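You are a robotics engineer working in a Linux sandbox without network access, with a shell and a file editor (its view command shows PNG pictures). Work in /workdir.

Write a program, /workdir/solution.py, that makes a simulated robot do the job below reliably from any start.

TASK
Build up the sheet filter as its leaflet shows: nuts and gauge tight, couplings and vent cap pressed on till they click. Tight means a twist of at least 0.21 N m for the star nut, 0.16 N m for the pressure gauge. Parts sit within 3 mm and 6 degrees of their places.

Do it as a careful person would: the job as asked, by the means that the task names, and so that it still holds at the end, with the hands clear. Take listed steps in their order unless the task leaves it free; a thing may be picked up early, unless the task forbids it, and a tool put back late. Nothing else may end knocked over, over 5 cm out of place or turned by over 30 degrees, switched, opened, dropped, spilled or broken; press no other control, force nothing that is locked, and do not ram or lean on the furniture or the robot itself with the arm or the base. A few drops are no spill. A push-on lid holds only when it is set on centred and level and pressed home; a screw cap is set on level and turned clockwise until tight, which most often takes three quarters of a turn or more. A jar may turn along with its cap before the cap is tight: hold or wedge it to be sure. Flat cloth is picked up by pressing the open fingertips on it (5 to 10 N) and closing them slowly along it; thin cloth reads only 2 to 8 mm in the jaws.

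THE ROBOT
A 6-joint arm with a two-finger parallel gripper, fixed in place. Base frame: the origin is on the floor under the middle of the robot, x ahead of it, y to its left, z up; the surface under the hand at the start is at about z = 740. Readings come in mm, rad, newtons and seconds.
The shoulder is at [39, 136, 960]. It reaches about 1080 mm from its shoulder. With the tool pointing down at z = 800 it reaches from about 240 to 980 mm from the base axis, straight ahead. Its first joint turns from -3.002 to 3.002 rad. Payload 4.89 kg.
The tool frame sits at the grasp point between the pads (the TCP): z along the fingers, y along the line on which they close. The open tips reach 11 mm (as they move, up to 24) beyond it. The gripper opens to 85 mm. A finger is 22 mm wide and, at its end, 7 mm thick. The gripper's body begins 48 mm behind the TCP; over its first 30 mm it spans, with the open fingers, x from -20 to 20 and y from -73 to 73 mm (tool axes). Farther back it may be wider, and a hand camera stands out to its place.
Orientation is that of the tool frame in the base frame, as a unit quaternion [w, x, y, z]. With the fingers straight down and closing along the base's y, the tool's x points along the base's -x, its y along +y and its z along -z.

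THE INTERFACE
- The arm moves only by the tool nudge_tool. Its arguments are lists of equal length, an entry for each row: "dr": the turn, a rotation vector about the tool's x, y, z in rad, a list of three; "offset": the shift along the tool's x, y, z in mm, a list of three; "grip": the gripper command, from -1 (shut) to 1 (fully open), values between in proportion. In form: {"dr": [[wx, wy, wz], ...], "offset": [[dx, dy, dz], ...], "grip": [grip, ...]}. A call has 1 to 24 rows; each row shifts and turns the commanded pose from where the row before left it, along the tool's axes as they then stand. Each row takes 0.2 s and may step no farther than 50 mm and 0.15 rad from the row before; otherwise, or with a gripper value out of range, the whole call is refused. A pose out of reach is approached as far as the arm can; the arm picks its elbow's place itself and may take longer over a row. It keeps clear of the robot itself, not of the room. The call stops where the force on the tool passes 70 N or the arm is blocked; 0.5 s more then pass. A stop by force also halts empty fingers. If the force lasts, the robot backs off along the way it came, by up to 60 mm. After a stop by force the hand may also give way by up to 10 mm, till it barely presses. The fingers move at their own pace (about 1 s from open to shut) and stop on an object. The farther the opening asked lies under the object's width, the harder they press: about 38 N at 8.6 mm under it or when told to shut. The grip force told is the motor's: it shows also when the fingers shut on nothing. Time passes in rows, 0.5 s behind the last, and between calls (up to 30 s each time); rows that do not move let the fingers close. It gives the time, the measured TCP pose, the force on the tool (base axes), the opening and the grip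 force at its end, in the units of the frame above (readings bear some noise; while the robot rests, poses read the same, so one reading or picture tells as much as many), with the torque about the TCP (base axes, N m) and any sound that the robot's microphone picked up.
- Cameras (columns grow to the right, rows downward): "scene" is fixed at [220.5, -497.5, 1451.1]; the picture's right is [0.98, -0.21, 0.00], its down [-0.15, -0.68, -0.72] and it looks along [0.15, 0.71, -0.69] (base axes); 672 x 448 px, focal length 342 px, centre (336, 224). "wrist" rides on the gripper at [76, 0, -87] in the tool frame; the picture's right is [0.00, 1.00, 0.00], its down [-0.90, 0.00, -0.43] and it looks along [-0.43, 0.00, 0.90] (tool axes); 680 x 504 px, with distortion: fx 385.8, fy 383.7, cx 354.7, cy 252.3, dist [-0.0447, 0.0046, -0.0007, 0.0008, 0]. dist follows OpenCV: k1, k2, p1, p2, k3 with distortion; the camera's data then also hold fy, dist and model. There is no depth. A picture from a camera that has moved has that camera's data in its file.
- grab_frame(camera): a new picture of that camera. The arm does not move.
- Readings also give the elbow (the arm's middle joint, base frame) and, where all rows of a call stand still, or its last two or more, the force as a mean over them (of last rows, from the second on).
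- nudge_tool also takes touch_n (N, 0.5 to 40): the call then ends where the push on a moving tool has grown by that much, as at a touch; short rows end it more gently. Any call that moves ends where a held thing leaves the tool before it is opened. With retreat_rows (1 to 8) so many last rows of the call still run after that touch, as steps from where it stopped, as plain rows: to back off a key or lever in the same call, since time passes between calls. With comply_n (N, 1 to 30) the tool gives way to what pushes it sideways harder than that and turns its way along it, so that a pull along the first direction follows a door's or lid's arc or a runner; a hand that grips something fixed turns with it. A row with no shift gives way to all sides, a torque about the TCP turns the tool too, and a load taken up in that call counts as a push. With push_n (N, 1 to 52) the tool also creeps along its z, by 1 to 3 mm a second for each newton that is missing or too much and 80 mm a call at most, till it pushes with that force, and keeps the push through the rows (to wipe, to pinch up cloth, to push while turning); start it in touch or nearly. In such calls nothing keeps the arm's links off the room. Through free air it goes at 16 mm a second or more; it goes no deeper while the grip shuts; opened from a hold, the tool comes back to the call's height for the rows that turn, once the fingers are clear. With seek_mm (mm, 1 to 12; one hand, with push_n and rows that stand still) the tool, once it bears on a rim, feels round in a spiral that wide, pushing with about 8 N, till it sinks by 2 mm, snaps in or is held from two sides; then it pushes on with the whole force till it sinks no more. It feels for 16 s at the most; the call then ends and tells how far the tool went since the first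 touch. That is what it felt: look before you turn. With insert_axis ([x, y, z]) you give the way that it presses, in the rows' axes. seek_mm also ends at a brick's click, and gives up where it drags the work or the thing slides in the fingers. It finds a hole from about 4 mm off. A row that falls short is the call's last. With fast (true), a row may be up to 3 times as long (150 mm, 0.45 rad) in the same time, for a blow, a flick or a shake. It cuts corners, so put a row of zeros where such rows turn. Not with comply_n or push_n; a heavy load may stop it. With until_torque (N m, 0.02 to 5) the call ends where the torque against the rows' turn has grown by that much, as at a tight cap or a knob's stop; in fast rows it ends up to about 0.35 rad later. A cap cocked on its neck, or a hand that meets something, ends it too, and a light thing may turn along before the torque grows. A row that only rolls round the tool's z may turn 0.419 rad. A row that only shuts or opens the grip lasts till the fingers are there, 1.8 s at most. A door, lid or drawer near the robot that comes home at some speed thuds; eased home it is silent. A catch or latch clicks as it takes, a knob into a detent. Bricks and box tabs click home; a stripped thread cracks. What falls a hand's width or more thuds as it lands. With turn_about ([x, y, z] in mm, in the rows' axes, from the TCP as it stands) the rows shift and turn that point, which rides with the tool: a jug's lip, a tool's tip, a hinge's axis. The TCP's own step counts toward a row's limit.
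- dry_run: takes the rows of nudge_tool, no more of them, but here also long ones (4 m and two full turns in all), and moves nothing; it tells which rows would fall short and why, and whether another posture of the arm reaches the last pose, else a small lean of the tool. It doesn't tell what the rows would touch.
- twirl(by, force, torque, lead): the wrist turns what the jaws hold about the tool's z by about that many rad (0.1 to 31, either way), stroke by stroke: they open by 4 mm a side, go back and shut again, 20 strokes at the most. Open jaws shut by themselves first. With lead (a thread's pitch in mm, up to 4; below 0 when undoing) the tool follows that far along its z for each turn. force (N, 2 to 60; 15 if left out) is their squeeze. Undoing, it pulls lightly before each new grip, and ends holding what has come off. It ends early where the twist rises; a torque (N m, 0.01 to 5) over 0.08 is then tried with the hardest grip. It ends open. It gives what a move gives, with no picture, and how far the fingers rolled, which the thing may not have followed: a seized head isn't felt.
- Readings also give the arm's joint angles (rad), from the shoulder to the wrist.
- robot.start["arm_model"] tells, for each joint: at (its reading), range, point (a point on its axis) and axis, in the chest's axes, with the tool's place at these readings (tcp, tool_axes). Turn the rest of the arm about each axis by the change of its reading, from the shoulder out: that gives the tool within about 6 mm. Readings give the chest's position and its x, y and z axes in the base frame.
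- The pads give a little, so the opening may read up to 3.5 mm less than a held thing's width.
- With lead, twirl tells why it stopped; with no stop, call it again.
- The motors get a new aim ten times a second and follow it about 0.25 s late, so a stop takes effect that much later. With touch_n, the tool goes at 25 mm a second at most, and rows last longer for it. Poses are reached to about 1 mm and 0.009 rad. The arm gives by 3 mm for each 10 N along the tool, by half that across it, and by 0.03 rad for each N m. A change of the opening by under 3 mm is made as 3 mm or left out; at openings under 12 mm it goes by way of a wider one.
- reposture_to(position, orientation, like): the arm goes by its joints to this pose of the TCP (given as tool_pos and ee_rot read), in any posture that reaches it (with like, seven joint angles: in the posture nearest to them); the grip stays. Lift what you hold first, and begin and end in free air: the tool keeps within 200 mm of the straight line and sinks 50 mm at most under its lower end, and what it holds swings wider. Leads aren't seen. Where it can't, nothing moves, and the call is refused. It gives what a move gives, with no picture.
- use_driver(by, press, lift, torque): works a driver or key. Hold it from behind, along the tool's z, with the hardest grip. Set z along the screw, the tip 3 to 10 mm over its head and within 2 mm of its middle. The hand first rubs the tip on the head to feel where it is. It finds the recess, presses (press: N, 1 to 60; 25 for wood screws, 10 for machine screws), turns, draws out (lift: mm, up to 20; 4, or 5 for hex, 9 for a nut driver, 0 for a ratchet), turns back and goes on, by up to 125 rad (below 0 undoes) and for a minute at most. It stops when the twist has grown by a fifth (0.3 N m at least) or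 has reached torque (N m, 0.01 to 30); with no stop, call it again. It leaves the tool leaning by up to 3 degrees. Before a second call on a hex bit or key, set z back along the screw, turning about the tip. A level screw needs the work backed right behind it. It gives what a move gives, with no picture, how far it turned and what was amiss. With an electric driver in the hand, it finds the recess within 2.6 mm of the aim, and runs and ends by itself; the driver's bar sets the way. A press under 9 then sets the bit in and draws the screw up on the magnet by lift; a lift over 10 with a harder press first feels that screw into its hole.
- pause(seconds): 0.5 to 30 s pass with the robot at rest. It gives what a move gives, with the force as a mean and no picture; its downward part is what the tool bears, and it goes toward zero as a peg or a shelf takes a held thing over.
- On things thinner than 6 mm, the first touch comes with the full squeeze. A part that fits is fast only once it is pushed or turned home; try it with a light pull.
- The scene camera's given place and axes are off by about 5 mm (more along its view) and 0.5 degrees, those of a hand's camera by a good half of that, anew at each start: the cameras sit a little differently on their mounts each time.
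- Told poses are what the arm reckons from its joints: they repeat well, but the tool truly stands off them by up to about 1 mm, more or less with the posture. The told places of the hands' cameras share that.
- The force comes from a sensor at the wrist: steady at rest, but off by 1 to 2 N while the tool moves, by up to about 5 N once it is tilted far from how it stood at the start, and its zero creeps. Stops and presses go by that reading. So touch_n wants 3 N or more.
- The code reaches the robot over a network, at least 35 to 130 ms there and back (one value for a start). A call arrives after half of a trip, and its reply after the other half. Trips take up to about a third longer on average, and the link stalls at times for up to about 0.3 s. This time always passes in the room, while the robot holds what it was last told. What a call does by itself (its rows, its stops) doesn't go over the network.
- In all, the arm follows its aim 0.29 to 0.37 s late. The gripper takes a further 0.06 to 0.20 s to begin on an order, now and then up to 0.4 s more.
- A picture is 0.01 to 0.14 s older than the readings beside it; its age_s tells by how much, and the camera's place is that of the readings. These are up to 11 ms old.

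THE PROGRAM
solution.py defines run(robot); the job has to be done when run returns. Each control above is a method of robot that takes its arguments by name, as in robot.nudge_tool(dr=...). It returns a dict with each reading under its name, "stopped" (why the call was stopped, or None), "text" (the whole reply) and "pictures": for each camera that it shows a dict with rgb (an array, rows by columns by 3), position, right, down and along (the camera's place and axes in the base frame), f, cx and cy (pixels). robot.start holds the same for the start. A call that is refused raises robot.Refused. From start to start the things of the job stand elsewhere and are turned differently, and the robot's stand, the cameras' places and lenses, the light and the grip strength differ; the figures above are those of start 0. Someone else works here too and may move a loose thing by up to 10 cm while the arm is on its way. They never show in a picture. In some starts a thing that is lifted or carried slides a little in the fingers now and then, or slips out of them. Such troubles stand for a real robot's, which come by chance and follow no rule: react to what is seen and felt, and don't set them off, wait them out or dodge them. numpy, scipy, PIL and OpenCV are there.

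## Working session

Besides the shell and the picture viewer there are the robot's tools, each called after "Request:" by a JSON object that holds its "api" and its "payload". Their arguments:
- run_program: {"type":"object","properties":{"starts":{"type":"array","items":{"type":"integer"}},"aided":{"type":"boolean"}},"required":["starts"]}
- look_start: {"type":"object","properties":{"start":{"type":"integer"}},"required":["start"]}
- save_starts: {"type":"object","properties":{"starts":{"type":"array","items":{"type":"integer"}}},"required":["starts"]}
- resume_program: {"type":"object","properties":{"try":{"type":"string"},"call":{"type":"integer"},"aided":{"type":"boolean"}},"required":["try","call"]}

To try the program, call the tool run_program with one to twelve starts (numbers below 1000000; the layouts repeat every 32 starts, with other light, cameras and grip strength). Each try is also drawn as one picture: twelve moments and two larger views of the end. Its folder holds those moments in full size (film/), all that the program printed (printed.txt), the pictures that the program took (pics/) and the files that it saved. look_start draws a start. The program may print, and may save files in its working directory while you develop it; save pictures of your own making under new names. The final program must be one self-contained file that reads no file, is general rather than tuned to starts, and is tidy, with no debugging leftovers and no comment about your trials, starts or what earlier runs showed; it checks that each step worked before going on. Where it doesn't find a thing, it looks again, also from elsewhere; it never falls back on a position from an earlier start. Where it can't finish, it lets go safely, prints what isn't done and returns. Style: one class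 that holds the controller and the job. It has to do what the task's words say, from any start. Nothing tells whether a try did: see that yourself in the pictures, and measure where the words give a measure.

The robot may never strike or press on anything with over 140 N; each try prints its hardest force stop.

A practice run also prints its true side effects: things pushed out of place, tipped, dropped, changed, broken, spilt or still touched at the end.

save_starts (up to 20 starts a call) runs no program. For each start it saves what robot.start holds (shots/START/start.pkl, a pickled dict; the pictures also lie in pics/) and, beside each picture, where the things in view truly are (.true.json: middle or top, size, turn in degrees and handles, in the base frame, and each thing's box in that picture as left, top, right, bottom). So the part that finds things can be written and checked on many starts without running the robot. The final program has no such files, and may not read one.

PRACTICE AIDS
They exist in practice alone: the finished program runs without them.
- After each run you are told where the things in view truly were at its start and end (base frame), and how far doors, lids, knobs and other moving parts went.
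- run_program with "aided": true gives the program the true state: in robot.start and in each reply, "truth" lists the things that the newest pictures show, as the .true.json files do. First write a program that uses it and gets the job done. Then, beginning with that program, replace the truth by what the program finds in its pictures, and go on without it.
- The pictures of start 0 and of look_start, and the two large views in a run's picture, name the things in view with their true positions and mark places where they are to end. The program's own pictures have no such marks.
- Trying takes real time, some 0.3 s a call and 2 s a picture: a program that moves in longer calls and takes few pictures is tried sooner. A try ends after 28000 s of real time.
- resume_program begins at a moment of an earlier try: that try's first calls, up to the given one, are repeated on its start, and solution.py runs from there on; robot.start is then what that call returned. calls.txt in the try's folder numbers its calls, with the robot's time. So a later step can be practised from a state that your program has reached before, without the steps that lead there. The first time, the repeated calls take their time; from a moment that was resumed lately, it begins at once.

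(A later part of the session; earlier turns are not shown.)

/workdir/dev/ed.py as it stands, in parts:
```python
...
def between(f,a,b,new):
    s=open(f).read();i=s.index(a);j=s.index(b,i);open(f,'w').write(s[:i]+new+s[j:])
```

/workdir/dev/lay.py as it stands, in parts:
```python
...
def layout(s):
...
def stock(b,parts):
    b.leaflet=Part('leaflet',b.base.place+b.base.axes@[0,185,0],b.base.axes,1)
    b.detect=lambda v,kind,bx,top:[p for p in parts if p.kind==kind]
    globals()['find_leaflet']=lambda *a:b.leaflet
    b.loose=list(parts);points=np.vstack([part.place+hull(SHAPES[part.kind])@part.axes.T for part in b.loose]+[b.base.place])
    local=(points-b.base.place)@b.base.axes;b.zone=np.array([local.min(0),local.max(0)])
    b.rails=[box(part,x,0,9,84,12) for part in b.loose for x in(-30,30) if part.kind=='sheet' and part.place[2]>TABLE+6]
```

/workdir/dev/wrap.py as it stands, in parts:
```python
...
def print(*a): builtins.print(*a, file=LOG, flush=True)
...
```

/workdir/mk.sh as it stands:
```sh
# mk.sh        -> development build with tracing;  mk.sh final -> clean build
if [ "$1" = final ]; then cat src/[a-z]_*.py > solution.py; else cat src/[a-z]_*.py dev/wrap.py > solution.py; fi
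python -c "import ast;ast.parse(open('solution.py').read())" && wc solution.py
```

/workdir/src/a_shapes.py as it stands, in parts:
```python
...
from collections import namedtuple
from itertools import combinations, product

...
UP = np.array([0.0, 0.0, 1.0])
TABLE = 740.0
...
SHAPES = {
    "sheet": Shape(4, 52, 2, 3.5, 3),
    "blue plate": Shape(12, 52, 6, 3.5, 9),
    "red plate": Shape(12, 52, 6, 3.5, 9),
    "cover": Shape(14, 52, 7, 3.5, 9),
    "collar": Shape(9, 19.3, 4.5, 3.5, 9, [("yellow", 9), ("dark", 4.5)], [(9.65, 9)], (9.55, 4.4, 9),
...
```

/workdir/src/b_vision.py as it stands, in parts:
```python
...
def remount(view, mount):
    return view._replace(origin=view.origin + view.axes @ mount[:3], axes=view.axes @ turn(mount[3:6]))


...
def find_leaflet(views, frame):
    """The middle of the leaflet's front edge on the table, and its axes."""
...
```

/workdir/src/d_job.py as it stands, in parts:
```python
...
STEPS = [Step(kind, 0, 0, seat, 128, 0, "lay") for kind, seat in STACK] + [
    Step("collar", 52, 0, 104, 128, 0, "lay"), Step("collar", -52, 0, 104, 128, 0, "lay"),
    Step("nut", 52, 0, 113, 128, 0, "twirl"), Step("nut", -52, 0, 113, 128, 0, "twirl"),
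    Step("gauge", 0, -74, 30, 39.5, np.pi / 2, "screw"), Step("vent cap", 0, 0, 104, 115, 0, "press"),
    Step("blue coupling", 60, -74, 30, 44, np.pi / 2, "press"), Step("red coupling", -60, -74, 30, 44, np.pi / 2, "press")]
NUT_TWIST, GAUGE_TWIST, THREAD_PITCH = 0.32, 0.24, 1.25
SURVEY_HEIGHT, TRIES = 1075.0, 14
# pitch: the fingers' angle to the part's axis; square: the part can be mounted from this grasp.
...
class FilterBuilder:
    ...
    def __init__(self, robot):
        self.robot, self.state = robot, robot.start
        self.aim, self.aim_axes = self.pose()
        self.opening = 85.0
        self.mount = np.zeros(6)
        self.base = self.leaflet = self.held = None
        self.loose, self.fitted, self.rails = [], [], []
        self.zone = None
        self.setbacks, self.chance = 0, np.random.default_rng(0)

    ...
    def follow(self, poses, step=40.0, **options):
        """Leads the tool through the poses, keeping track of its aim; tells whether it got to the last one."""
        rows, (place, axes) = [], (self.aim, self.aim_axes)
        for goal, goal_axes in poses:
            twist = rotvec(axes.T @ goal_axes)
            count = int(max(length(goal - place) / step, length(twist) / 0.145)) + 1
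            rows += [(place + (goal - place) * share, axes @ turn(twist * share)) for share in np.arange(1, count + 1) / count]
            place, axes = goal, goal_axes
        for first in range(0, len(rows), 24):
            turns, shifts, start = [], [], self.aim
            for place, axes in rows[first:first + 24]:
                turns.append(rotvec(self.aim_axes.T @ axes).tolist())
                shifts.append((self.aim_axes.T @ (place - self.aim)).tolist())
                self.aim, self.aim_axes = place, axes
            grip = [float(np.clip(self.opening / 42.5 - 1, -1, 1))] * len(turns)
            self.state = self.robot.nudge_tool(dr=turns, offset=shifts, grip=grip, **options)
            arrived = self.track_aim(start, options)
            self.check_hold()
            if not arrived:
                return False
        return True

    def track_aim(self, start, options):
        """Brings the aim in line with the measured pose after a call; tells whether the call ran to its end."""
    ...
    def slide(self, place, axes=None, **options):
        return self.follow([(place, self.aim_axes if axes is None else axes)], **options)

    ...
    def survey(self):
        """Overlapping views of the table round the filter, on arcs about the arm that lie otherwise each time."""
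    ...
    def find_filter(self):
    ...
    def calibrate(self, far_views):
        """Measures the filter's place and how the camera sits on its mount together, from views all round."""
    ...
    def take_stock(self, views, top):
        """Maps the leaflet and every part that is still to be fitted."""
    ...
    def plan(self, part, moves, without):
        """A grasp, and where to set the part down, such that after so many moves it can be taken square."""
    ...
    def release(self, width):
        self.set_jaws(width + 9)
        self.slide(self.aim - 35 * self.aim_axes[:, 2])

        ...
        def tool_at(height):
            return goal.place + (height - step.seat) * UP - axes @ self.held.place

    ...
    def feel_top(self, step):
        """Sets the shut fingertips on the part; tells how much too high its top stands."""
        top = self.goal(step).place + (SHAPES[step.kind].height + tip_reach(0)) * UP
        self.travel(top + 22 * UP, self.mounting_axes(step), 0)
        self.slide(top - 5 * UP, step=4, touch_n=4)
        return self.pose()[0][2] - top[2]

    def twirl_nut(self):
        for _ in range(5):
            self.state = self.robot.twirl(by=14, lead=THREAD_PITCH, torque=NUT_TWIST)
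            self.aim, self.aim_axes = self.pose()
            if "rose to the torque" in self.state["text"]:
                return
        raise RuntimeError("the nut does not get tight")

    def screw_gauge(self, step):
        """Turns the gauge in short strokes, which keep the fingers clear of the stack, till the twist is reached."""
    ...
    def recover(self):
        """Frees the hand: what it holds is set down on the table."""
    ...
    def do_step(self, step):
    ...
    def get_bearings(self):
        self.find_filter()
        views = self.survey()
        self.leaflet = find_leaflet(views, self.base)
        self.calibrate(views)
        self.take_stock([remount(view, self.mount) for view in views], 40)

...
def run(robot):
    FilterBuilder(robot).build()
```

```bash
cd /workdir && sed -n 330,620p src/d_job.py
```

```text
        square = (pitch == 0) & (shift == 0) & ~on_lobes
        found = []
        for gap in (13, 6) if len(place) else ():
            opening = shape.width + gap
            lift = np.max([lift_needed(*robot_balls(place, axes, width), boxes, 0.8) for width in (opening, shape.width)], 0)
            places = place + np.maximum(lift, 0)[:, None] * UP
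            depth = grip_depth(shape, (places - part.place) @ part.axes, part.axes.T @ axes)
            balls = robot_balls(places + 8 * UP, axes, opening)
            crowding = sum(np.clip(lift_needed(*balls, blocks, margin), 0, 10) / 10
                           for blocks, margin in ((boxes, 4), (boxes, 8), (self.fence(), 8)))
            posture = posture_of(places, axes)
            cost = (3 * ~square + crowding + 0.6 * (gap < 10) + 0.5 * on_lobes - 0.2 * np.minimum(depth, 7) + 0.005 * abs(shift)
                    + 2 * (1 + axes[:, 2, 2]) + 6 * abs(axes[:, 2, 1]) * ~square + 0.1 * abs(posture.roll)
                    + ramp(np.hypot(posture.distance, posture.height), 790, STRETCH)
                    + 0.5 * self.setbacks * self.chance.random(len(place)))
            found += [(cost[k], Grasp(places[k], axes[k], opening, np.radians(pitch[k]), square[k]))
                      for k in np.flatnonzero((depth > 2.5) & (lift < shape.grip + 6))]
        return [grasp for _, grasp in sorted(found, key=lambda entry: entry[0])]

    def rests(self, held, grasp, tilt, without=None):
        """Free places on the table for a held part, with its axis at that tilt: (tool place, tool axes), the best first."""
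        shape, boxes = SHAPES[held.kind], self.obstacles(without)
        if abs(grasp.pitch - tilt) > np.radians(56):
            return []
        grid = np.array(list(product(*(np.arange(low + 30, high - 30, 35) for low, high in self.zone.T[:2]), [0])))
        spots = self.base.place + grid @ self.base.axes.T
        room = np.min([gap_to(spots[:, :2], block) for block in boxes], 0) - (15 if shape.profile else 65)
        distance = length((spots - PIVOT)[:, :2])
        cost = (length(spots - grasp.place) + 0.5 * length(spots - self.base.place) - 4 * np.minimum(room, 60)
                + 3 * np.maximum(distance - (700 if tilt else 800), 0))
        order = [k for k in np.argsort(cost) if room[k] > 12 and 380 < distance[k] < 890][:40]
        k, yaw = np.array(list(product(order, range(0, 360, 15))), int).reshape(-1, 2).T
        axes = hand_axes(np.radians(yaw), grasp.pitch - tilt)
        foot = ((held.place + hull(shape) @ held.axes.T) @ hand_axes(0.0, grasp.pitch - tilt)[2]).min()
        places = spots[k] - axes @ middle_of(held) * [1, 1, 0] - foot * UP
        lift = lift_needed(*robot_balls(places, axes, shape.width + 10), boxes, 0.8)
        crowded = lift_needed(*robot_balls(places + 14 * UP, axes, shape.width + 10), boxes, 10) > 0
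        cost = cost[k] + 40 * abs(posture_of(places, axes).roll - posture_of(grasp.place, grasp.axes).roll) + 200 * crowded
        usable = (lift < (0.5 if shape.height > 15 else 4)) & within_reach(places, axes) & within_reach(places + 60 * UP, axes)
        return [(places[j], axes[j]) for j in np.argsort(cost) if usable[j]]

    def plan(self, part, moves, without):
        """A grasp, and where to set the part down, such that after so many moves it can be taken square."""
        tried = {}
        for grasp in self.grasps(part, without):
            if grasp.square:
                return grasp, None
            held = in_hand(part, grasp.place, grasp.axes)
            for tilt in {0: (), 1: (0,), 2: (np.pi / 2, -np.pi / 2)}[moves]:
                tried[grasp.pitch] = tried.get(grasp.pitch, 0) + 1
                for place, axes in self.rests(held, grasp, tilt, without)[:30:10] if tried[grasp.pitch] <= 12 else ():
                    if self.plan(Part(part.kind, place + axes @ held.place, axes @ held.axes, 0), moves - 1, without):
                        return grasp, (place, axes)
        return None

    # ------------------------------------------------------------ handling a part

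    def take(self, part, grasp):
        shape, along = SHAPES[part.kind], grasp.axes[:, 2]
        self.travel(grasp.place - 30 * along, grasp.axes, grasp.opening)
        self.slide(grasp.place - 20 * along, step=5)
        if not self.slide(grasp.place, step=5, touch_n=6):
            missing = length(self.aim - grasp.place)
            self.slide(self.aim - (1.5 if missing < 3.5 else 30) * along)
            if missing >= 3.5:
                raise RuntimeError(f"the fingers met something on their way to the {part.kind}")
        self.set_jaws(shape.width - shape.squeeze)
        if self.state["gripper_force"] < 5 or abs(self.state["gripper_width"] - shape.width) > 4.5:
            raise RuntimeError(f"the jaws did not close on the {part.kind}")
        self.held = in_hand(part, *self.pose())
        self.held.place[1] -= middle_of(self.held)[1]
        self.forget(part)

    def release(self, width):
        self.set_jaws(width + 9)
        self.slide(self.aim - 35 * self.aim_axes[:, 2])

    def set_down(self, place, axes):
        self.travel(place + 15 * UP, axes)
        self.slide(place - 8 * UP, step=3, touch_n=3.5)
        self.slide(self.aim + 0.7 * UP)
        self.release(SHAPES[self.let_go().kind].width)

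    def drag(self, part):
        """Draws a part that the jaws cannot take toward free room, with the shut fingertips pressed on it."""
        shape, boxes = SHAPES[part.kind], self.obstacles(part)
        points = part.place + hull(shape) @ part.axes.T
        pulls = np.vstack([reach * heading(np.radians(np.arange(0, 360, 15))) for reach in (40, 75, 110)])
        swept = points + np.linspace(0.2, 1, 6)[:, None, None, None] * pulls[:, None] + 7 * UP
        room = np.min([gap_to((part.place + pulls)[:, :2], block) - 0.6 * (block[-1] - TABLE) for block in boxes], 0)
        cost = (np.maximum(length((part.place + pulls - PIVOT)[:, :2]), 830) - np.minimum(room, 50) + 0.1 * length(pulls)
                + 10 * np.clip(lift_needed(swept, 0, boxes + self.fence(), 6), 0, 12).mean(0)
                + 15 * self.setbacks * self.chance.random(len(pulls)))
        if shape.profile:
            tops = np.array([[*middle_of(part)[:2], points[:, 2].max()]])
        else:
            tops = part.place + np.array([[x, 0, shape.height] for x in (-45, -22, 22, 45)]) @ part.axes.T
        k, yaw, tilt = np.array(list(product(range(len(tops)), range(0, 360, 10), range(-50, 51, 5)))).T
        axes = hand_axes(np.radians(yaw), np.radians(tilt))
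        places = tops[k] - tip_reach(0) * axes[..., 2] + 11 * np.sign(tilt)[:, None] * axes[..., 0]
        usable = within_reach(places, axes) & within_reach(places + 30 * UP, axes)
        places, axes = places[usable], axes[usable]
        strain = (abs(tilt) + 0.5 * length(tops[k] - part.place) + 5 * self.setbacks * self.chance.random(len(k)))[usable]
        for pull in pulls[np.argsort(cost)[:12]] if usable.any() else ():
            hindrance = sum(1e3 * ~within_reach(places + share * pull, axes)
                            + 50 * np.maximum(lift_needed(*robot_balls(places + share * pull, axes, 0), boxes, 3), 0)
                            for share in (0, 0.5, 1))
            best = np.argmin(strain + hindrance)
            if hindrance[best] < 100:
                self.travel(places[best] + 20 * UP, axes[best], 0)
                self.slide(places[best] - 5 * UP, step=3, touch_n=4)
                self.slide(self.aim + pull, step=6, push_n=8, insert_axis=(-self.aim_axes[2]).tolist())
                self.slide(self.aim + 25 * UP)
                self.forget(part)
                self.loose.append(part._replace(place=part.place + 0.7 * pull, score=np.inf))
                return
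        raise RuntimeError(f"the {part.kind} is out of the hand's reach")

    def fetch(self, kind):
        """Ends with a part of the kind held square, after bringing it nearer or standing it up if need be."""
        for _ in range(6):
            part = self.locate(kind)
            plans = (self.plan(part, moves, part) for moves in range(3 if SHAPES[kind].profile else 2))
            grasp, rest = next(filter(None, plans), (None, None))
            if grasp is None:
                self.drag(part)
                continue
            self.take(part, grasp)
            if rest is None:
                return
            self.set_down(*rest)
        raise RuntimeError(f"the {kind} could not be stood up within reach")

    def measure_hold(self):
        """Looks at the held part and notes how it sits in the fingers."""
        shape, view, (place, axes) = SHAPES[self.held.kind], self.snap(), self.pose()
        spread = [1, 0.7, 1.5, 0, 0, 0.1, 1] if shape.profile else [5, 1, 4, 0.02, 0.1, 0.03, 0.3]
        foot, square, slid = place + axes @ self.held.place, axes @ np.diag([1, -1, -1]), axes[:, 2 if shape.profile else 0]
        fits = [fit_outline([view], top_face(shape), foot + shift * slid, square, spread, (3, 2, 1.2, 0.8)) for shift in (0, -5, 5)]
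        fit = fits[np.argmax([fit.hits for fit in fits] + np.array([0.1, 0, 0]))]
        if fit.hits < 0.55:
            raise RuntimeError(f"the {self.held.kind} does not sit square in the fingers")
        self.held = in_hand(self.held._replace(place=fit.place, axes=fit.axes), place, axes)

    # ------------------------------------------------------------ fitting a part

    def foot_height(self):
        place, axes = self.pose()
        return (place + axes @ self.held.place)[2] - TABLE

    def put_on(self, step):
        """Leads the held part down over its post till it bears, and lets go of it there."""
        shape, goal, axes = SHAPES[step.kind], self.goal(step), self.mounting_axes(step)

        def tool_at(height):
            return goal.place + (height - step.seat) * UP - axes @ self.held.place

        self.travel(tool_at(step.post + 16), axes)
        self.measure_hold()
        if not shape.profile:
            axes = axes @ np.diag([1, -1, -1]) @ self.held.axes.T
        self.slide(tool_at(step.post + 7), axes, step=4)
        for aside in [(0, 0)] if shape.profile else [(0, 0), (1, 0), (-1, 0), (0, 1), (0, -1), (1, 1), (-1, -1), (1, -1), (-1, 1)]:
            aside = 0.9 * goal.axes[:, :2] @ aside
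            if aside.any():
                self.follow([(self.aim + 2.5 * UP, axes), (tool_at(self.foot_height() + 2.5) + aside, axes)])
            self.slide(tool_at(step.seat - 4) + aside, step=5, touch_n=6)
            if self.foot_height() < step.seat + 6:
                break
        if shape.profile:
            self.follow([(self.aim, axes)] * 3, push_n=9, seek_mm=4)
        if self.foot_height() > (step.seat + 6 if step.finish == "lay" else step.post - 2.5):
            raise RuntimeError(f"the {step.kind} did not go over its post")
        self.let_go()

    def feel_top(self, step):
        """Sets the shut fingertips on the part; tells how much too high its top stands."""
        top = self.goal(step).place + (SHAPES[step.kind].height + tip_reach(0)) * UP
        self.travel(top + 22 * UP, self.mounting_axes(step), 0)
        self.slide(top - 5 * UP, step=4, touch_n=4)
        return self.pose()[0][2] - top[2]

    def twirl_nut(self):
        for _ in range(5):
            self.state = self.robot.twirl(by=14, lead=THREAD_PITCH, torque=NUT_TWIST)
            self.aim, self.aim_axes = self.pose()
            if "rose to the torque" in self.state["text"]:
                return
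        raise RuntimeError("the nut does not get tight")

    def screw_gauge(self, step):
        """Turns the gauge in short strokes, which keep the fingers clear of the stack, till the twist is reached."""
        shape, middle = SHAPES[step.kind], self.mounting_axes(step)
        place = np.array([*self.goal(step).place[:2], self.aim[2] + 1.5])
        for _ in range(36):
            self.set_jaws(shape.width + 8)
            self.slide(place, turn(0.5 * UP) @ middle)
            unloaded = self.state["wrist_torque"][2]
            self.set_jaws(shape.width - shape.squeeze)
            angle, twist = 0.5, 0.0
            while angle > -0.45 and twist < GAUGE_TWIST:
                angle = max(angle - (0.34 if twist < 0.05 else 0.08), -0.5)
                self.slide(place, turn(angle * UP) @ middle)
                twist = self.state["wrist_torque"][2] - unloaded
            if twist >= GAUGE_TWIST:
                return
        raise RuntimeError("the gauge does not get tight")

    def make_fast(self, step):
        """Screws or presses the part home, and checks that it is."""
        shape, clicked = SHAPES[step.kind], "heard: snap" in self.state["text"]
        if step.finish == "twirl":
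            self.twirl_nut()
        if step.finish == "screw":
            self.screw_gauge(step)
        self.release(shape.width)
        if step.finish == "lay":
            return
        proud = self.feel_top(step)
        for _ in range(3 if step.finish == "press" and -4 < proud < 9 else 0):
            self.follow([(self.aim, self.aim_axes)] * 8, push_n=52)
            clicked |= "heard: snap" in self.state["text"]
            if clicked:
                break
        self.slide(self.aim + 45 * UP)
        if not (clicked if step.finish == "press" else abs(proud) < 2.5):
            raise RuntimeError(f"the {step.kind} is not home")

    def is_laid(self, step):
        """Whether a flat part or collar that got away has come to lie in its place."""
        shape, goal = SHAPES[step.kind], self.goal(step)
        views = self.look_at(middle_of(goal), 150, self.mounting_axes(step))
        fit = fit_outline(views, top_face(shape, holes=False), goal.place, goal.axes, [1, 1, 3, 0, 0, 0.01, 0.2], (2.5, 1.5, 1))
        return fit.hits > 0.7 and length(fit.place - goal.place) < 1.8

    def recover(self):
        """Frees the hand: what it holds is set down on the table."""
        if self.held:
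            pitch = np.arctan2(self.held.axes[0, 2], -self.held.axes[2, 2])
            grasp = Grasp(self.aim, self.aim_axes, self.opening, pitch, False)
            for tilt in (0, np.pi / 2, -np.pi / 2):
                for rest in self.rests(self.held, grasp, tilt)[:1]:
                    return self.set_down(*rest)
            self.slide(np.array([*self.aim[:2], TABLE + 15]), step=5, touch_n=4)
            self.let_go()
        self.release(min(self.state["gripper_width"], 76))

    def do_step(self, step):
        for self.setbacks in range(TRIES):
            try:
                if self.setbacks:
                    near_goal = length((self.aim - self.goal(step).place)[:2]) < 40
                    self.recover()
                    if step.finish == "lay" and near_goal and self.is_laid(step):
                        break
                self.fetch(step.kind)
                self.put_on(step)
                self.make_fast(step)
                break
            except (RuntimeError, self.robot.Refused) as trouble:
                print(f"{step.kind}: {trouble}")
        else:
            raise RuntimeError(f"the {step.kind} could not be fitted")
        self.loose = [part for part in self.loose if part.kind != step.kind or part.score < np.inf]
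        self.fitted.append(self.goal(step))

    def get_bearings(self):
        self.find_filter()
        views = self.survey()
        self.leaflet = find_leaflet(views, self.base)
        self.calibrate(views)
        self.take_stock([remount(view, self.mount) for view in views], 40)

    def build(self):
        try:
            self.get_bearings()
            for step in STEPS:
                self.do_step(step)
            print("The filter is built up.")
        except (RuntimeError, self.robot.Refused) as trouble:
            print(f"Stopped: {trouble}. Not fitted: " + ", ".join(step.kind for step in STEPS[len(self.fitted):]))
        self.slide(self.aim + 100 * UP)


def run(robot):
    FilterBuilder(robot).build()
```

```bash
cd /workdir && cat dev/wrap.py dev/lay.py dev/sv.py dev/ed.py dev/t.py dev/t2.py dev/t3.py
```

```text
# ======== development wrapper
import time, pickle, traceback, builtins
LOG = open('log.txt', 'w')
def print(*a): builtins.print(*a, file=LOG, flush=True)
class Abort(Exception): pass
CLOCK_LIMIT, SETBACK_LIMIT = 1500, 5
np.set_printoptions(precision=1, suppress=True, linewidth=200)
class Spy:
    def __init__(s, robot):
        s.r, s.start, s.Refused, s.n, s.last, s.pics = robot, robot.start, robot.Refused, 0, robot.start, 0
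    def __getattr__(s, name):
        def call(**k):
            s.n += 1
            o = getattr(s.r, name)(**k)
            if name == 'grab_frame':
                s.pics += 1
                return o
            s.last = o
            opts = {a: b for a, b in k.items() if a not in ('dr', 'offset', 'grip')}
            if opts or o['stopped'] or 'heard' in o['text']:
                extra = [l for l in o['text'].split('\n') if 'heard' in l or 'seek' in l or 'felt' in l or 'twist' in l or 'rolled' in l]
                print(f"      #{s.n} {name} {opts} p={np.array(o['tool_pos'])} F={np.array(o['contact_force'])} w={o['gripper_width']} gf={o['gripper_force']} {(o['stopped'] or '')[:70]} {' '.join(extra)[:260]}")
            return o
        return call
def brief(x):
    if isinstance(x, Part): return f"<{x.kind} {x.place} z{(x.axes[:,2]*100).round().astype(int)} yaw{np.degrees(bearing(x.axes[:,0])):.0f} s{x.score:.2f}>"
    if isinstance(x, Grasp): return f"<G {x.place} z{(x.axes[:,2]*100).round().astype(int)} o{x.opening:.0f} p{np.degrees(x.pitch):.0f} sq{int(x.square)}>"
    if isinstance(x, Step): return x.kind
    if isinstance(x, View): return 'V'
    if isinstance(x, (list, tuple)): return '[' + ' '.join(map(brief, x[:4])) + ('..%d' % len(x) if len(x) > 4 else '') + ']'
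    if isinstance(x, np.ndarray): return str(x) if x.size < 4 else 'M'
    if isinstance(x, float): return '%.2f' % x
    return str(x)
def traced(name, after=None, args=True):
    f = getattr(FilterBuilder, name)
    def g(self, *a, **k):
        if self.state['clock'] > CLOCK_LIMIT or self.setbacks > SETBACK_LIMIT: raise Abort(f'limit t={self.state["clock"]} fitted={len(self.fitted)}')
        t = time.process_time(); n0 = self.robot.n; p0 = self.robot.pics
        try:
            r = f(self, *a, **k)
        except Exception as e:
            print(f"  {name}({' '.join(map(brief, a)) if args else ''}) #{n0}-{self.robot.n} RAISED {e}")
            raise
        print(f"  {name}({' '.join(map(brief, a)) if args else ''}) #{n0}-{self.robot.n} pic{p0}-{self.robot.pics} t={self.state['clock']:.0f} cpu={time.process_time()-t:.1f} -> {brief(r) if r is not None else ''} {after(self) if after else ''}")
        return r
    setattr(FilterBuilder, name, g)
TRACED = dict(find_filter=lambda s: brief(s.base), calibrate=lambda s: brief(s.base) + ' mount ' + str(s.mount * [1, 1, 1, 1e3, 1e3, 1e3]),
              take_stock=lambda s: brief(s.leaflet) + '\n    ' + '\n    '.join(map(brief, s.loose)), inspect=None, take=lambda s: 'w=%.1f' % s.state['gripper_width'],
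              set_down=None, drag=None, measure_hold=lambda s: brief(s.held), put_on=None, feel_top=None, screw_gauge=None, make_fast=None,
              is_laid=None, recover=None, do_step=None)
for _n, _a in TRACED.items():
    if hasattr(FilterBuilder, _n): traced(_n, _a, _n not in ('calibrate', 'take_stock'))
_travel = FilterBuilder.travel
def travel(self, place, axes, opening=None):
    p0 = self.aim
    try: _travel(self, place, axes, opening)
    except RuntimeError as e:
        if 'slipped' not in str(e):
            print('   TRAVEL from', p0, 'to', place, np.array(posture_of(place, axes)) * [100, 1, 1, 100, 100, 100], 'now', np.array(posture_of(*self.pose())) * [100, 1, 1, 100, 100, 100], self.state['text'].replace('\n', ' | ')[:700])
        raise
FilterBuilder.travel = travel
def run(robot):
    b = FilterBuilder(Spy(robot))
    try:
        b.build()
    except Exception as e:
        print(traceback.format_exc()); builtins.print('EXC', repr(e)[:100])
    builtins.print('fitted', len(b.fitted))
    pickle.dump(dict(base=tuple(b.base) if b.base else None, mount=b.mount, leaflet=tuple(b.leaflet) if b.leaflet else None), open('cal.pkl', 'wb'))
    print('END clock', b.state['clock'], 'calls', b.robot.n, 'pics', b.robot.pics, 'cpu', round(time.process_time()))
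from dev.sv import *
KIND={v:k for k,v in NAME.items()}
class Fake:
    Refused=KeyError
    def __init__(s,start):s.start=start;s.p=np.array(start['tool_pos'],float);w,x,y,z=start['ee_rot'];s.R=Rotation.from_quat([x,y,z,w]).as_matrix();s.t=0;s.log=[]
    def nudge_tool(s,dr,offset,grip,**k):
        for r,o in zip(dr,offset):
            assert length(np.array(o))<=50 and length(np.array(r))<=.15,(o,r)
            s.p=s.p+s.R@o;s.R=s.R@turn(r);s.t+=.2;s.log.append((s.p,s.R))
        s.t+=.7;q=Rotation.from_matrix(s.R).as_quat()
        return dict(tool_pos=s.p,ee_rot=[q[3],*q[:3]],stopped=None,contact_force=np.zeros(3),gripper_force=30,gripper_width=0,text='',clock=s.t)
    def grab_frame(s,camera):
        q=dict(s.start['pictures']['wrist']);w,x,y,z=s.start['ee_rot'];R0=Rotation.from_quat([x,y,z,w]).as_matrix();D=s.R@R0.T
        q['position']=s.p+D@(np.array(q['position'])-s.start['tool_pos'])
        for k in('right','down','along'):q[k]=D@np.array(q[k])
        return dict(pictures=dict(wrist=q))
def layout(s):
    st=pickle.load(open(f'shots/{s}/start.pkl','rb'));f=find_base(make_view(st['pictures']['wrist'],np.zeros(6)))
    if f is None:return None
    b=FilterBuilder(Fake(st));b.base=Part('base',np.array([*f.place[:2],TABLE]),f.axes,1)
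    parts=[]
    for t in truth_of(s):
        if t['name'] in KIND:
            k=KIND[t['name']];A=turn(UP*np.radians(t['yaw']))@turn([0,np.radians(t['tilt']),0]);h=SHAPES[k].height+11*(k=='cover')
            parts.append(settled(Part(k,np.array(t['centre'])-A[:,2]*h/2,A,1)))
    return b,parts
def stock(b,parts):
    b.leaflet=Part('leaflet',b.base.place+b.base.axes@[0,185,0],b.base.axes,1)
    b.detect=lambda v,kind,bx,top:[p for p in parts if p.kind==kind]
    globals()['find_leaflet']=lambda *a:b.leaflet
    b.loose=list(parts);points=np.vstack([part.place+hull(SHAPES[part.kind])@part.axes.T for part in b.loose]+[b.base.place])
    local=(points-b.base.place)@b.base.axes;b.zone=np.array([local.min(0),local.max(0)])
    b.rails=[box(part,x,0,9,84,12) for part in b.loose for x in(-30,30) if part.kind=='sheet' and part.place[2]>TABLE+6]
import pickle,json,sys,time,glob,os
for f in sorted(glob.glob('src/[a-z]_*.py')):exec(compile(open(f).read(),f,'exec'))
from dev.mont import mont
np.set_printoptions(precision=2,suppress=True,linewidth=200)
def load(f,tag,mount=np.zeros(6)):
    d=pickle.load(open(f,'rb'));out=[]
    for p in d['pics']:
        if p['tag']==tag:
            q=dict(p['pic']);q['rgb']=cv2.imdecode(q['rgb'],1);out.append(make_view(q,mount))
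    return out,d
FILES=sorted(glob.glob('runs/*/survey.pkl'))
def paint(t):
    im=np.zeros(t['red'].shape+(3,));im[:]=(60,90,60)
    for k,c in dict(white=(255,255,255),black=(0,0,0),red=(0,0,255),blue=(255,80,0),yellow=(0,230,255)).items():im+=(np.array(c)-im)*t[k][...,None]
    return im.astype(np.uint8)
def bgr(v):return np.clip(v.soft[...,::-1]**2-4,0,255).astype(np.uint8).copy()
def overlay(v,outlines,k=3,box=None,col=(0,255,0)):
    im=cv2.resize(bgr(v),None,fx=k,fy=k,interpolation=cv2.INTER_CUBIC);P=[]
    for pts in outlines:
        p=(project(v,pts)+.5)*k-.5;P.append(p)
        for q in p:cv2.circle(im,(int(q[0]*16),int(q[1]*16)),16,col,-1,cv2.LINE_AA,4)
    if box=='auto':
        P=np.vstack(P);a=np.maximum(P.min(0)-30,0).astype(int);b=(P.max(0)+30).astype(int);im=im[a[1]:b[1],a[0]:b[0]]
    return im
NAME={'sheet':'filter sheet','blue plate':'filter plate','red plate':'filter plate','cover':'pressure cover','collar':'thrust collar','nut':'star nut','gauge':'pressure gauge','vent cap':'vent cap','blue coupling':'hose coupling','red coupling':'hose coupling'}
def err(p,truth):
    h=SHAPES[p.kind].height+11*(p.kind=='cover');c=p.place+p.axes[:,2]*h/2
    t=min((t for t in truth if t['name']==NAME[p.kind]),key=lambda t:length(c-t['centre']),default=None)
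    return (np.full(3,999.),None) if t is None else (c-t['centre'],t)
def picfiles(run):return sorted(glob.glob(f'runs/{run}/pics/*_wrist.json'),key=lambda f:int(os.path.basename(f).split('_')[0]))[1:]
def pic(f,mount=np.zeros(6)):
    q=json.load(open(f));q['rgb']=cv2.imread(f[:-4]+'png')[...,::-1].copy();return make_view(q,mount)
def runviews(run,a,b):
    c=pickle.load(open(f'runs/{run}/cal.pkl','rb'))
    return [pic(f,c['mount']) for f in picfiles(run)[a:b]],Part(*c['base']),c
class R:
    start=dict(ee_rot=[0,0,1,0],tool_pos=[445,194,1079]);Refused=KeyError
def topview(V,base,h=0):
    tot=0;W=0
    for v in V:
        plane=np.column_stack([CELL*base.axes[:,:2],base.place+base.axes@ZONE_CORNER+h*UP-v.origin])
        tot=tot+cv2.warpPerspective(np.dstack([bgr(v)*v.weight[...,None],v.weight]).astype(np.float32),v.camera@v.axes.T@plane,ZONE_CELLS,flags=cv2.WARP_INVERSE_MAP+1)
    return (tot[...,:3]/(tot[...,3:]+1e-6)).astype(np.uint8)[::-1],tot[::-1,:,3]
def truth_of(s):
    T=[]
    for cam in('scene','wrist'):
        for t in json.load(open(f'shots/{s}/pics/000_{cam}.true.json'))['things']:
            if not any(t['name']==u['name'] and t['centre']==u['centre'] for u in T):T.append(t)
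    return T
def tool_of(v0):
    """tool pose from the nominal camera pose"""
    C=np.column_stack([[0,1,0],[-.9037,0,-.4282],[-.4282,0,.9037]]);A=v0.axes@C.T
    return v0.origin-A@CAMERA,A
import re
def holds(run):
    """(kind, picture index, expected foot z in the tool frame, log line) of each in-hand look"""
    out=[]
    for l in open(f'runs/{run}/log.txt'):
        m=re.match(r'  take\(<([a-z ]+) \[.*<G \[([^\]]*)\].*sq(\d)',l)
        if m:kind,z=m[1],float(m[2].split()[2])-TABLE-(11.6 if m[1]=='sheet' else 0)
        m=re.match(r'  measure_hold\(\) #\d+-\d+ pic(\d+)',l)
        if m:out.append((kind,int(m[1]),z,l))
    return out
A,V,C,J='src/a_shapes.py','src/b_vision.py','src/c_arm.py','src/d_job.py'
def sub(f,a,b):
    s=open(f).read();assert s.count(a)==1,(f,a[:60],s.count(a));open(f,'w').write(s.replace(a,b))
def between(f,a,b,new):
    s=open(f).read();i=s.index(a);j=s.index(b,i);open(f,'w').write(s[:i]+new+s[j:])
from dev.sv import *
ims=[]
for run in('025_start1','025_start7'):
    c=pickle.load(open(f'runs/{run}/cal.pkl','rb'));F=picfiles(run);L=Part(*c['leaflet']);V=[pic(f,c['mount']) for f in F[:26]];n=0
    for k,v in enumerate(V):
        for x in(-210,210):
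            p=project(v,(L.place+L.axes@[x,150,265])[None])[0]
            if 40<p[0]<640 and 30<p[1]<480 and n<3 and ((L.place+L.axes@[x,150,265]-v.origin)@v.axes)[2]>50:
                im=overlay(v,[L.place+np.array([[x,135*t,265*t] for t in np.linspace(0,1,30)])@L.axes.T],1)
                for y,col in((150,(0,0,255)),(165,(255,0,0))):
                    for q in project(v,L.place+np.array([[x,y*t,265*t] for t in np.linspace(0,1,30)])@L.axes.T):cv2.circle(im,q.astype(int),1,col,-1)
                ims.append(im);n+=1
cv2.imwrite('dev/o.png',mont(ims,2))
from dev.sv import *
for run in('025_start1','025_start7','025_start21'):
    c=pickle.load(open(f'runs/{run}/cal.pkl','rb'));F=picfiles(run);s=''
    for kind,k,z,l in holds(run):
        b=FilterBuilder(R());b.snap=lambda:pic(F[k],c['mount']);b.pose=lambda:tool_of(pic(F[k]));b.held=Part(kind,np.array([0,0,z]),np.diag([1.,-1,-1]),1)
        if kind=='nut':continue
        try:b.measure_hold();s+=f' {kind[:6]} {(b.held.place-[0,0,z]).round(1)}'
        except RuntimeError as e:s+=str(e)
    print(s)
import json,pickle,numpy as np,cv2,sys
sys.path.insert(0,'dev')
from mont import mont
ims=[]
for c in('scene','wrist'):
  for s in (7,20,29):
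    d=pickle.load(open(f'shots/{s}/start.pkl','rb'))
    ims.append(d['pictures'][c]['rgb'][...,::-1].copy())
cv2.imwrite('dev/a.png',mont(ims,3))
for s in range(32):
    T={}
    for c in('scene','wrist'):
        for t in json.load(open(f'shots/{s}/pics/000_{c}.true.json'))['things']:
            T[(t['name'],tuple(t['centre']))]=t
    for t in T.values():
        if t['name'] not in ('filter plate','filter sheet','pressure cover','hose coupling','pressure gauge','star nut','thrust collar','vent cap'): print(s,t)
```

```bash
cd /workdir && grep -h "push_n': 52\|make_fast(vent\|make_fast(blue c\|make_fast(red c\|feel_top(vent\|feel_top(blue\|feel_top(red" runs/025_start21/log.txt runs/025_start1/log.txt | cut -c1-260; grep -h "do_step" runs/025_start1/log.txt | cut -c1-100; ls runs | tail -20
```

```text
  feel_top(vent cap) #445-448 pic71-71 t=1231 cpu=0.1 -> -0.19 
      #449 nudge_tool {'push_n': 52} p=[632.9 491.4 884.8] F=[-10.6  -3.9  51.8] w=0.0 gf=41.8  heard: snap
  make_fast(vent cap) #443-450 pic71-71 t=1235 cpu=0.1 ->  
  feel_top(blue coupling) #480-483 pic76-76 t=1302 cpu=0.1 -> 3.81 
      #484 nudge_tool {'push_n': 52} p=[623.  396.1 837.7] F=[-11.7  -6.9  51.6] w=0.0 gf=42.2  heard: snap
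  make_fast(blue coupling) #478-485 pic76-76 t=1305 cpu=0.1 ->  
  feel_top(red coupling) #529-532 pic83-83 t=1406 cpu=0.1 -> 4.71 
      #533 nudge_tool {'push_n': 52} p=[538.8 482.2 837.6] F=[-2.6 -1.5  2.3] w=0.0 gf=41.9 stopped in row 6: the force on the tool passed its limit at 70 N (the  heard: snap
  make_fast(red coupling) #527-534 pic83-83 t=1409 cpu=0.1 ->  
  feel_top(vent cap) #438-441 pic69-69 t=1176 cpu=0.0 -> -0.09 
      #442 nudge_tool {'push_n': 52} p=[633.4 491.6 885.1] F=[-8.2 -5.2 52.7] w=0.0 gf=37.9  heard: snap
  make_fast(vent cap) #436-443 pic69-69 t=1179 cpu=0.1 ->  
  feel_top(blue coupling) #473-476 pic74-74 t=1246 cpu=0.1 -> 4.61 
      #477 nudge_tool {'push_n': 52} p=[624.5 397.1 837.7] F=[-9.8 -1.8 52.5] w=0.0 gf=38.0  heard: snap
  make_fast(blue coupling) #471-478 pic74-74 t=1249 cpu=0.1 ->  
  feel_top(red coupling) #523-526 pic81-81 t=1356 cpu=0.1 -> 4.31 
      #527 nudge_tool {'push_n': 52} p=[539.1 482.  837.6] F=[-9.  -4.2 51.9] w=0.0 gf=37.4  heard: snap
  make_fast(red coupling) #521-528 pic81-81 t=1359 cpu=0.1 ->  
  do_step(sheet) #48-63 pic23-26 t=140 cpu=2.5 ->  
  do_step(blue plate) #63-78 pic26-29 t=168 cpu=2.0 ->  
  do_step(sheet) #78-95 pic29-32 t=205 cpu=2.7 ->  
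  do_step(red plate) #95-110 pic32-35 t=232 cpu=2.0 ->  
  do_step(sheet) #110-125 pic35-38 t=262 cpu=2.0 ->  
  do_step(blue plate) #125-139 pic38-41 t=288 cpu=1.9 ->  
  do_step(sheet) #139-169 pic41-46 t=349 cpu=2.9 ->  
  do_step(cover) #169-186 pic46-49 t=377 cpu=1.8 ->  
  do_step(collar) #186-201 pic49-52 t=411 cpu=2.6 ->  
  do_step(collar) #201-216 pic52-55 t=443 cpu=5.8 ->  
  do_step(nut) #216-238 pic55-58 t=659 cpu=4.0 ->  
  do_step(nut) #238-274 pic58-63 t=900 cpu=9.1 ->  
  do_step(gauge) #274-423 pic63-66 t=1134 cpu=2.7 ->  
  do_step(vent cap) #423-443 pic66-69 t=1179 cpu=8.0 ->  
  do_step(blue coupling) #443-478 pic69-74 t=1249 cpu=5.1 ->  
  do_step(red coupling) #478-528 pic74-81 t=1359 cpu=15.4 ->  
020_start7
021_start0
022_start0
023_start0
024_start0
025_start0
025_start1
025_start11
025_start12
025_start2
025_start21
025_start29
025_start3
025_start5
025_start6
025_start7
025_start8
026_start29
026_start8
027_start7
```

```bash
cd /workdir && cat > dev/t.py <<'EOF'
from dev.ed import *
sub(J,"""        self.zone = None
        self.setbacks""","""        self.zone, self.clicked = None, False
        self.setbacks""")
sub(J,"""            arrived = self.track_aim(start, options)
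""","""            self.clicked |= "heard: snap" in self.state["text"]
            arrived = self.track_aim(start, options)
""")
sub(J,"""        self.slide(tool_at(step.post + 7), axes, step=4)
""","""        self.slide(tool_at(step.post + 7), axes, step=4)
        self.clicked = False
""")
between(J,'''        shape, clicked = SHAPES[step.kind], "heard''','''    def is_laid''','''        if step.finish == "twirl":
            self.twirl_nut()
        if step.finish == "screw":
            self.screw_gauge(step)
        self.release(SHAPES[step.kind].width)
        if step.finish == "lay":
            return
        proud = self.feel_top(step)
        for force in PRESSES if step.finish == "press" and -4 < proud < 9 else ():
            self.follow([(self.aim, self.aim_axes)] * 6, push_n=force)
            if self.clicked:
                break
        self.slide(self.aim + 45 * UP)
        if not (self.clicked if step.finish == "press" else abs(proud) < 2.5):
            raise RuntimeError(f"the {step.kind} is not home")

''')
sub(J,"""NUT_TWIST, GAUGE_TWIST, THREAD_PITCH = 0.32, 0.24, 1.25
""","""NUT_TWIST, GAUGE_TWIST, THREAD_PITCH, PRESSES = 0.32, 0.24, 1.25, (28, 40, 52, 52)
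""")
between(J,'''    def get_bearings''','''def run(robot)''','''    def get_bearings(self):
        for _ in range(3):
            try:
                self.find_filter()
                views = self.survey()
                self.leaflet = find_leaflet(views, self.base)
                self.calibrate(views)
                return self.take_stock([remount(view, self.mount) for view in views], 40)
            except self.troubles as trouble:
                print(f"Looking round: {trouble}")
        raise RuntimeError("the filter and its parts could not be made out")

    def build(self):
        try:
            self.get_bearings()
            for step in STEPS:
                self.do_step(step)
            print("The filter is built up.")
        except self.troubles as trouble:
            print(f"Stopped: {trouble}. Not fitted: " + ", ".join(step.kind for step in STEPS[len(self.fitted):]))
            with suppress(*self.troubles):
                self.recover()
        self.slide(np.array([*self.aim[:2], max(self.aim[2], TABLE + 230)]))


''')
sub(J,"except (RuntimeError, self.robot.Refused) as trouble:\n                print(f\"{step.kind}","except self.troubles as trouble:\n                print(f\"{step.kind}")
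sub(J,"self.robot, self.state = robot, robot.start\n","self.robot, self.state, self.troubles = robot, robot.start, (RuntimeError, robot.Refused)\n")
sub(A,"from itertools","from contextlib import suppress\nfrom itertools")
EOF
python -m dev.t && cat > dev/t.py <<'EOF'
from dev.lay import *
for s in (0,3,7,11,22,26,29):
    L=layout(s)
    if L is None: print(s,'no base');continue
    b,parts=L
    t=time.time();V=b.survey();print(s,len(V),round(b.robot.t),round(time.time()-t,1),end=' | ')
    stock(b,parts)
    out=''
    for p in b.loose:
        pl=next(filter(None,(b.plan(p,m,p) for m in range(3 if SHAPES[p.kind].profile else 2))),None)
        out+=p.kind[0]+('D' if pl is None else '' if pl[1] is None else 'R')+' '
    print(out)
EOF
export OMP_NUM_THREADS=1 OPENBLAS_NUM_THREADS=1; python -m dev.t && sh mk.sh
```

```text
0 22 66 1.9 | s r s r s r s c cR c n nR g rR rR 
3 no base
7 no base
11 17 51 1.4 | s r s r s r s cD c n n g rR rR vR 
22 no base
26 no base
29 15 45 1.1 | s rR s r s r sR c cR n n g rR rD v 
 1280  8750 69632 solution.py
```

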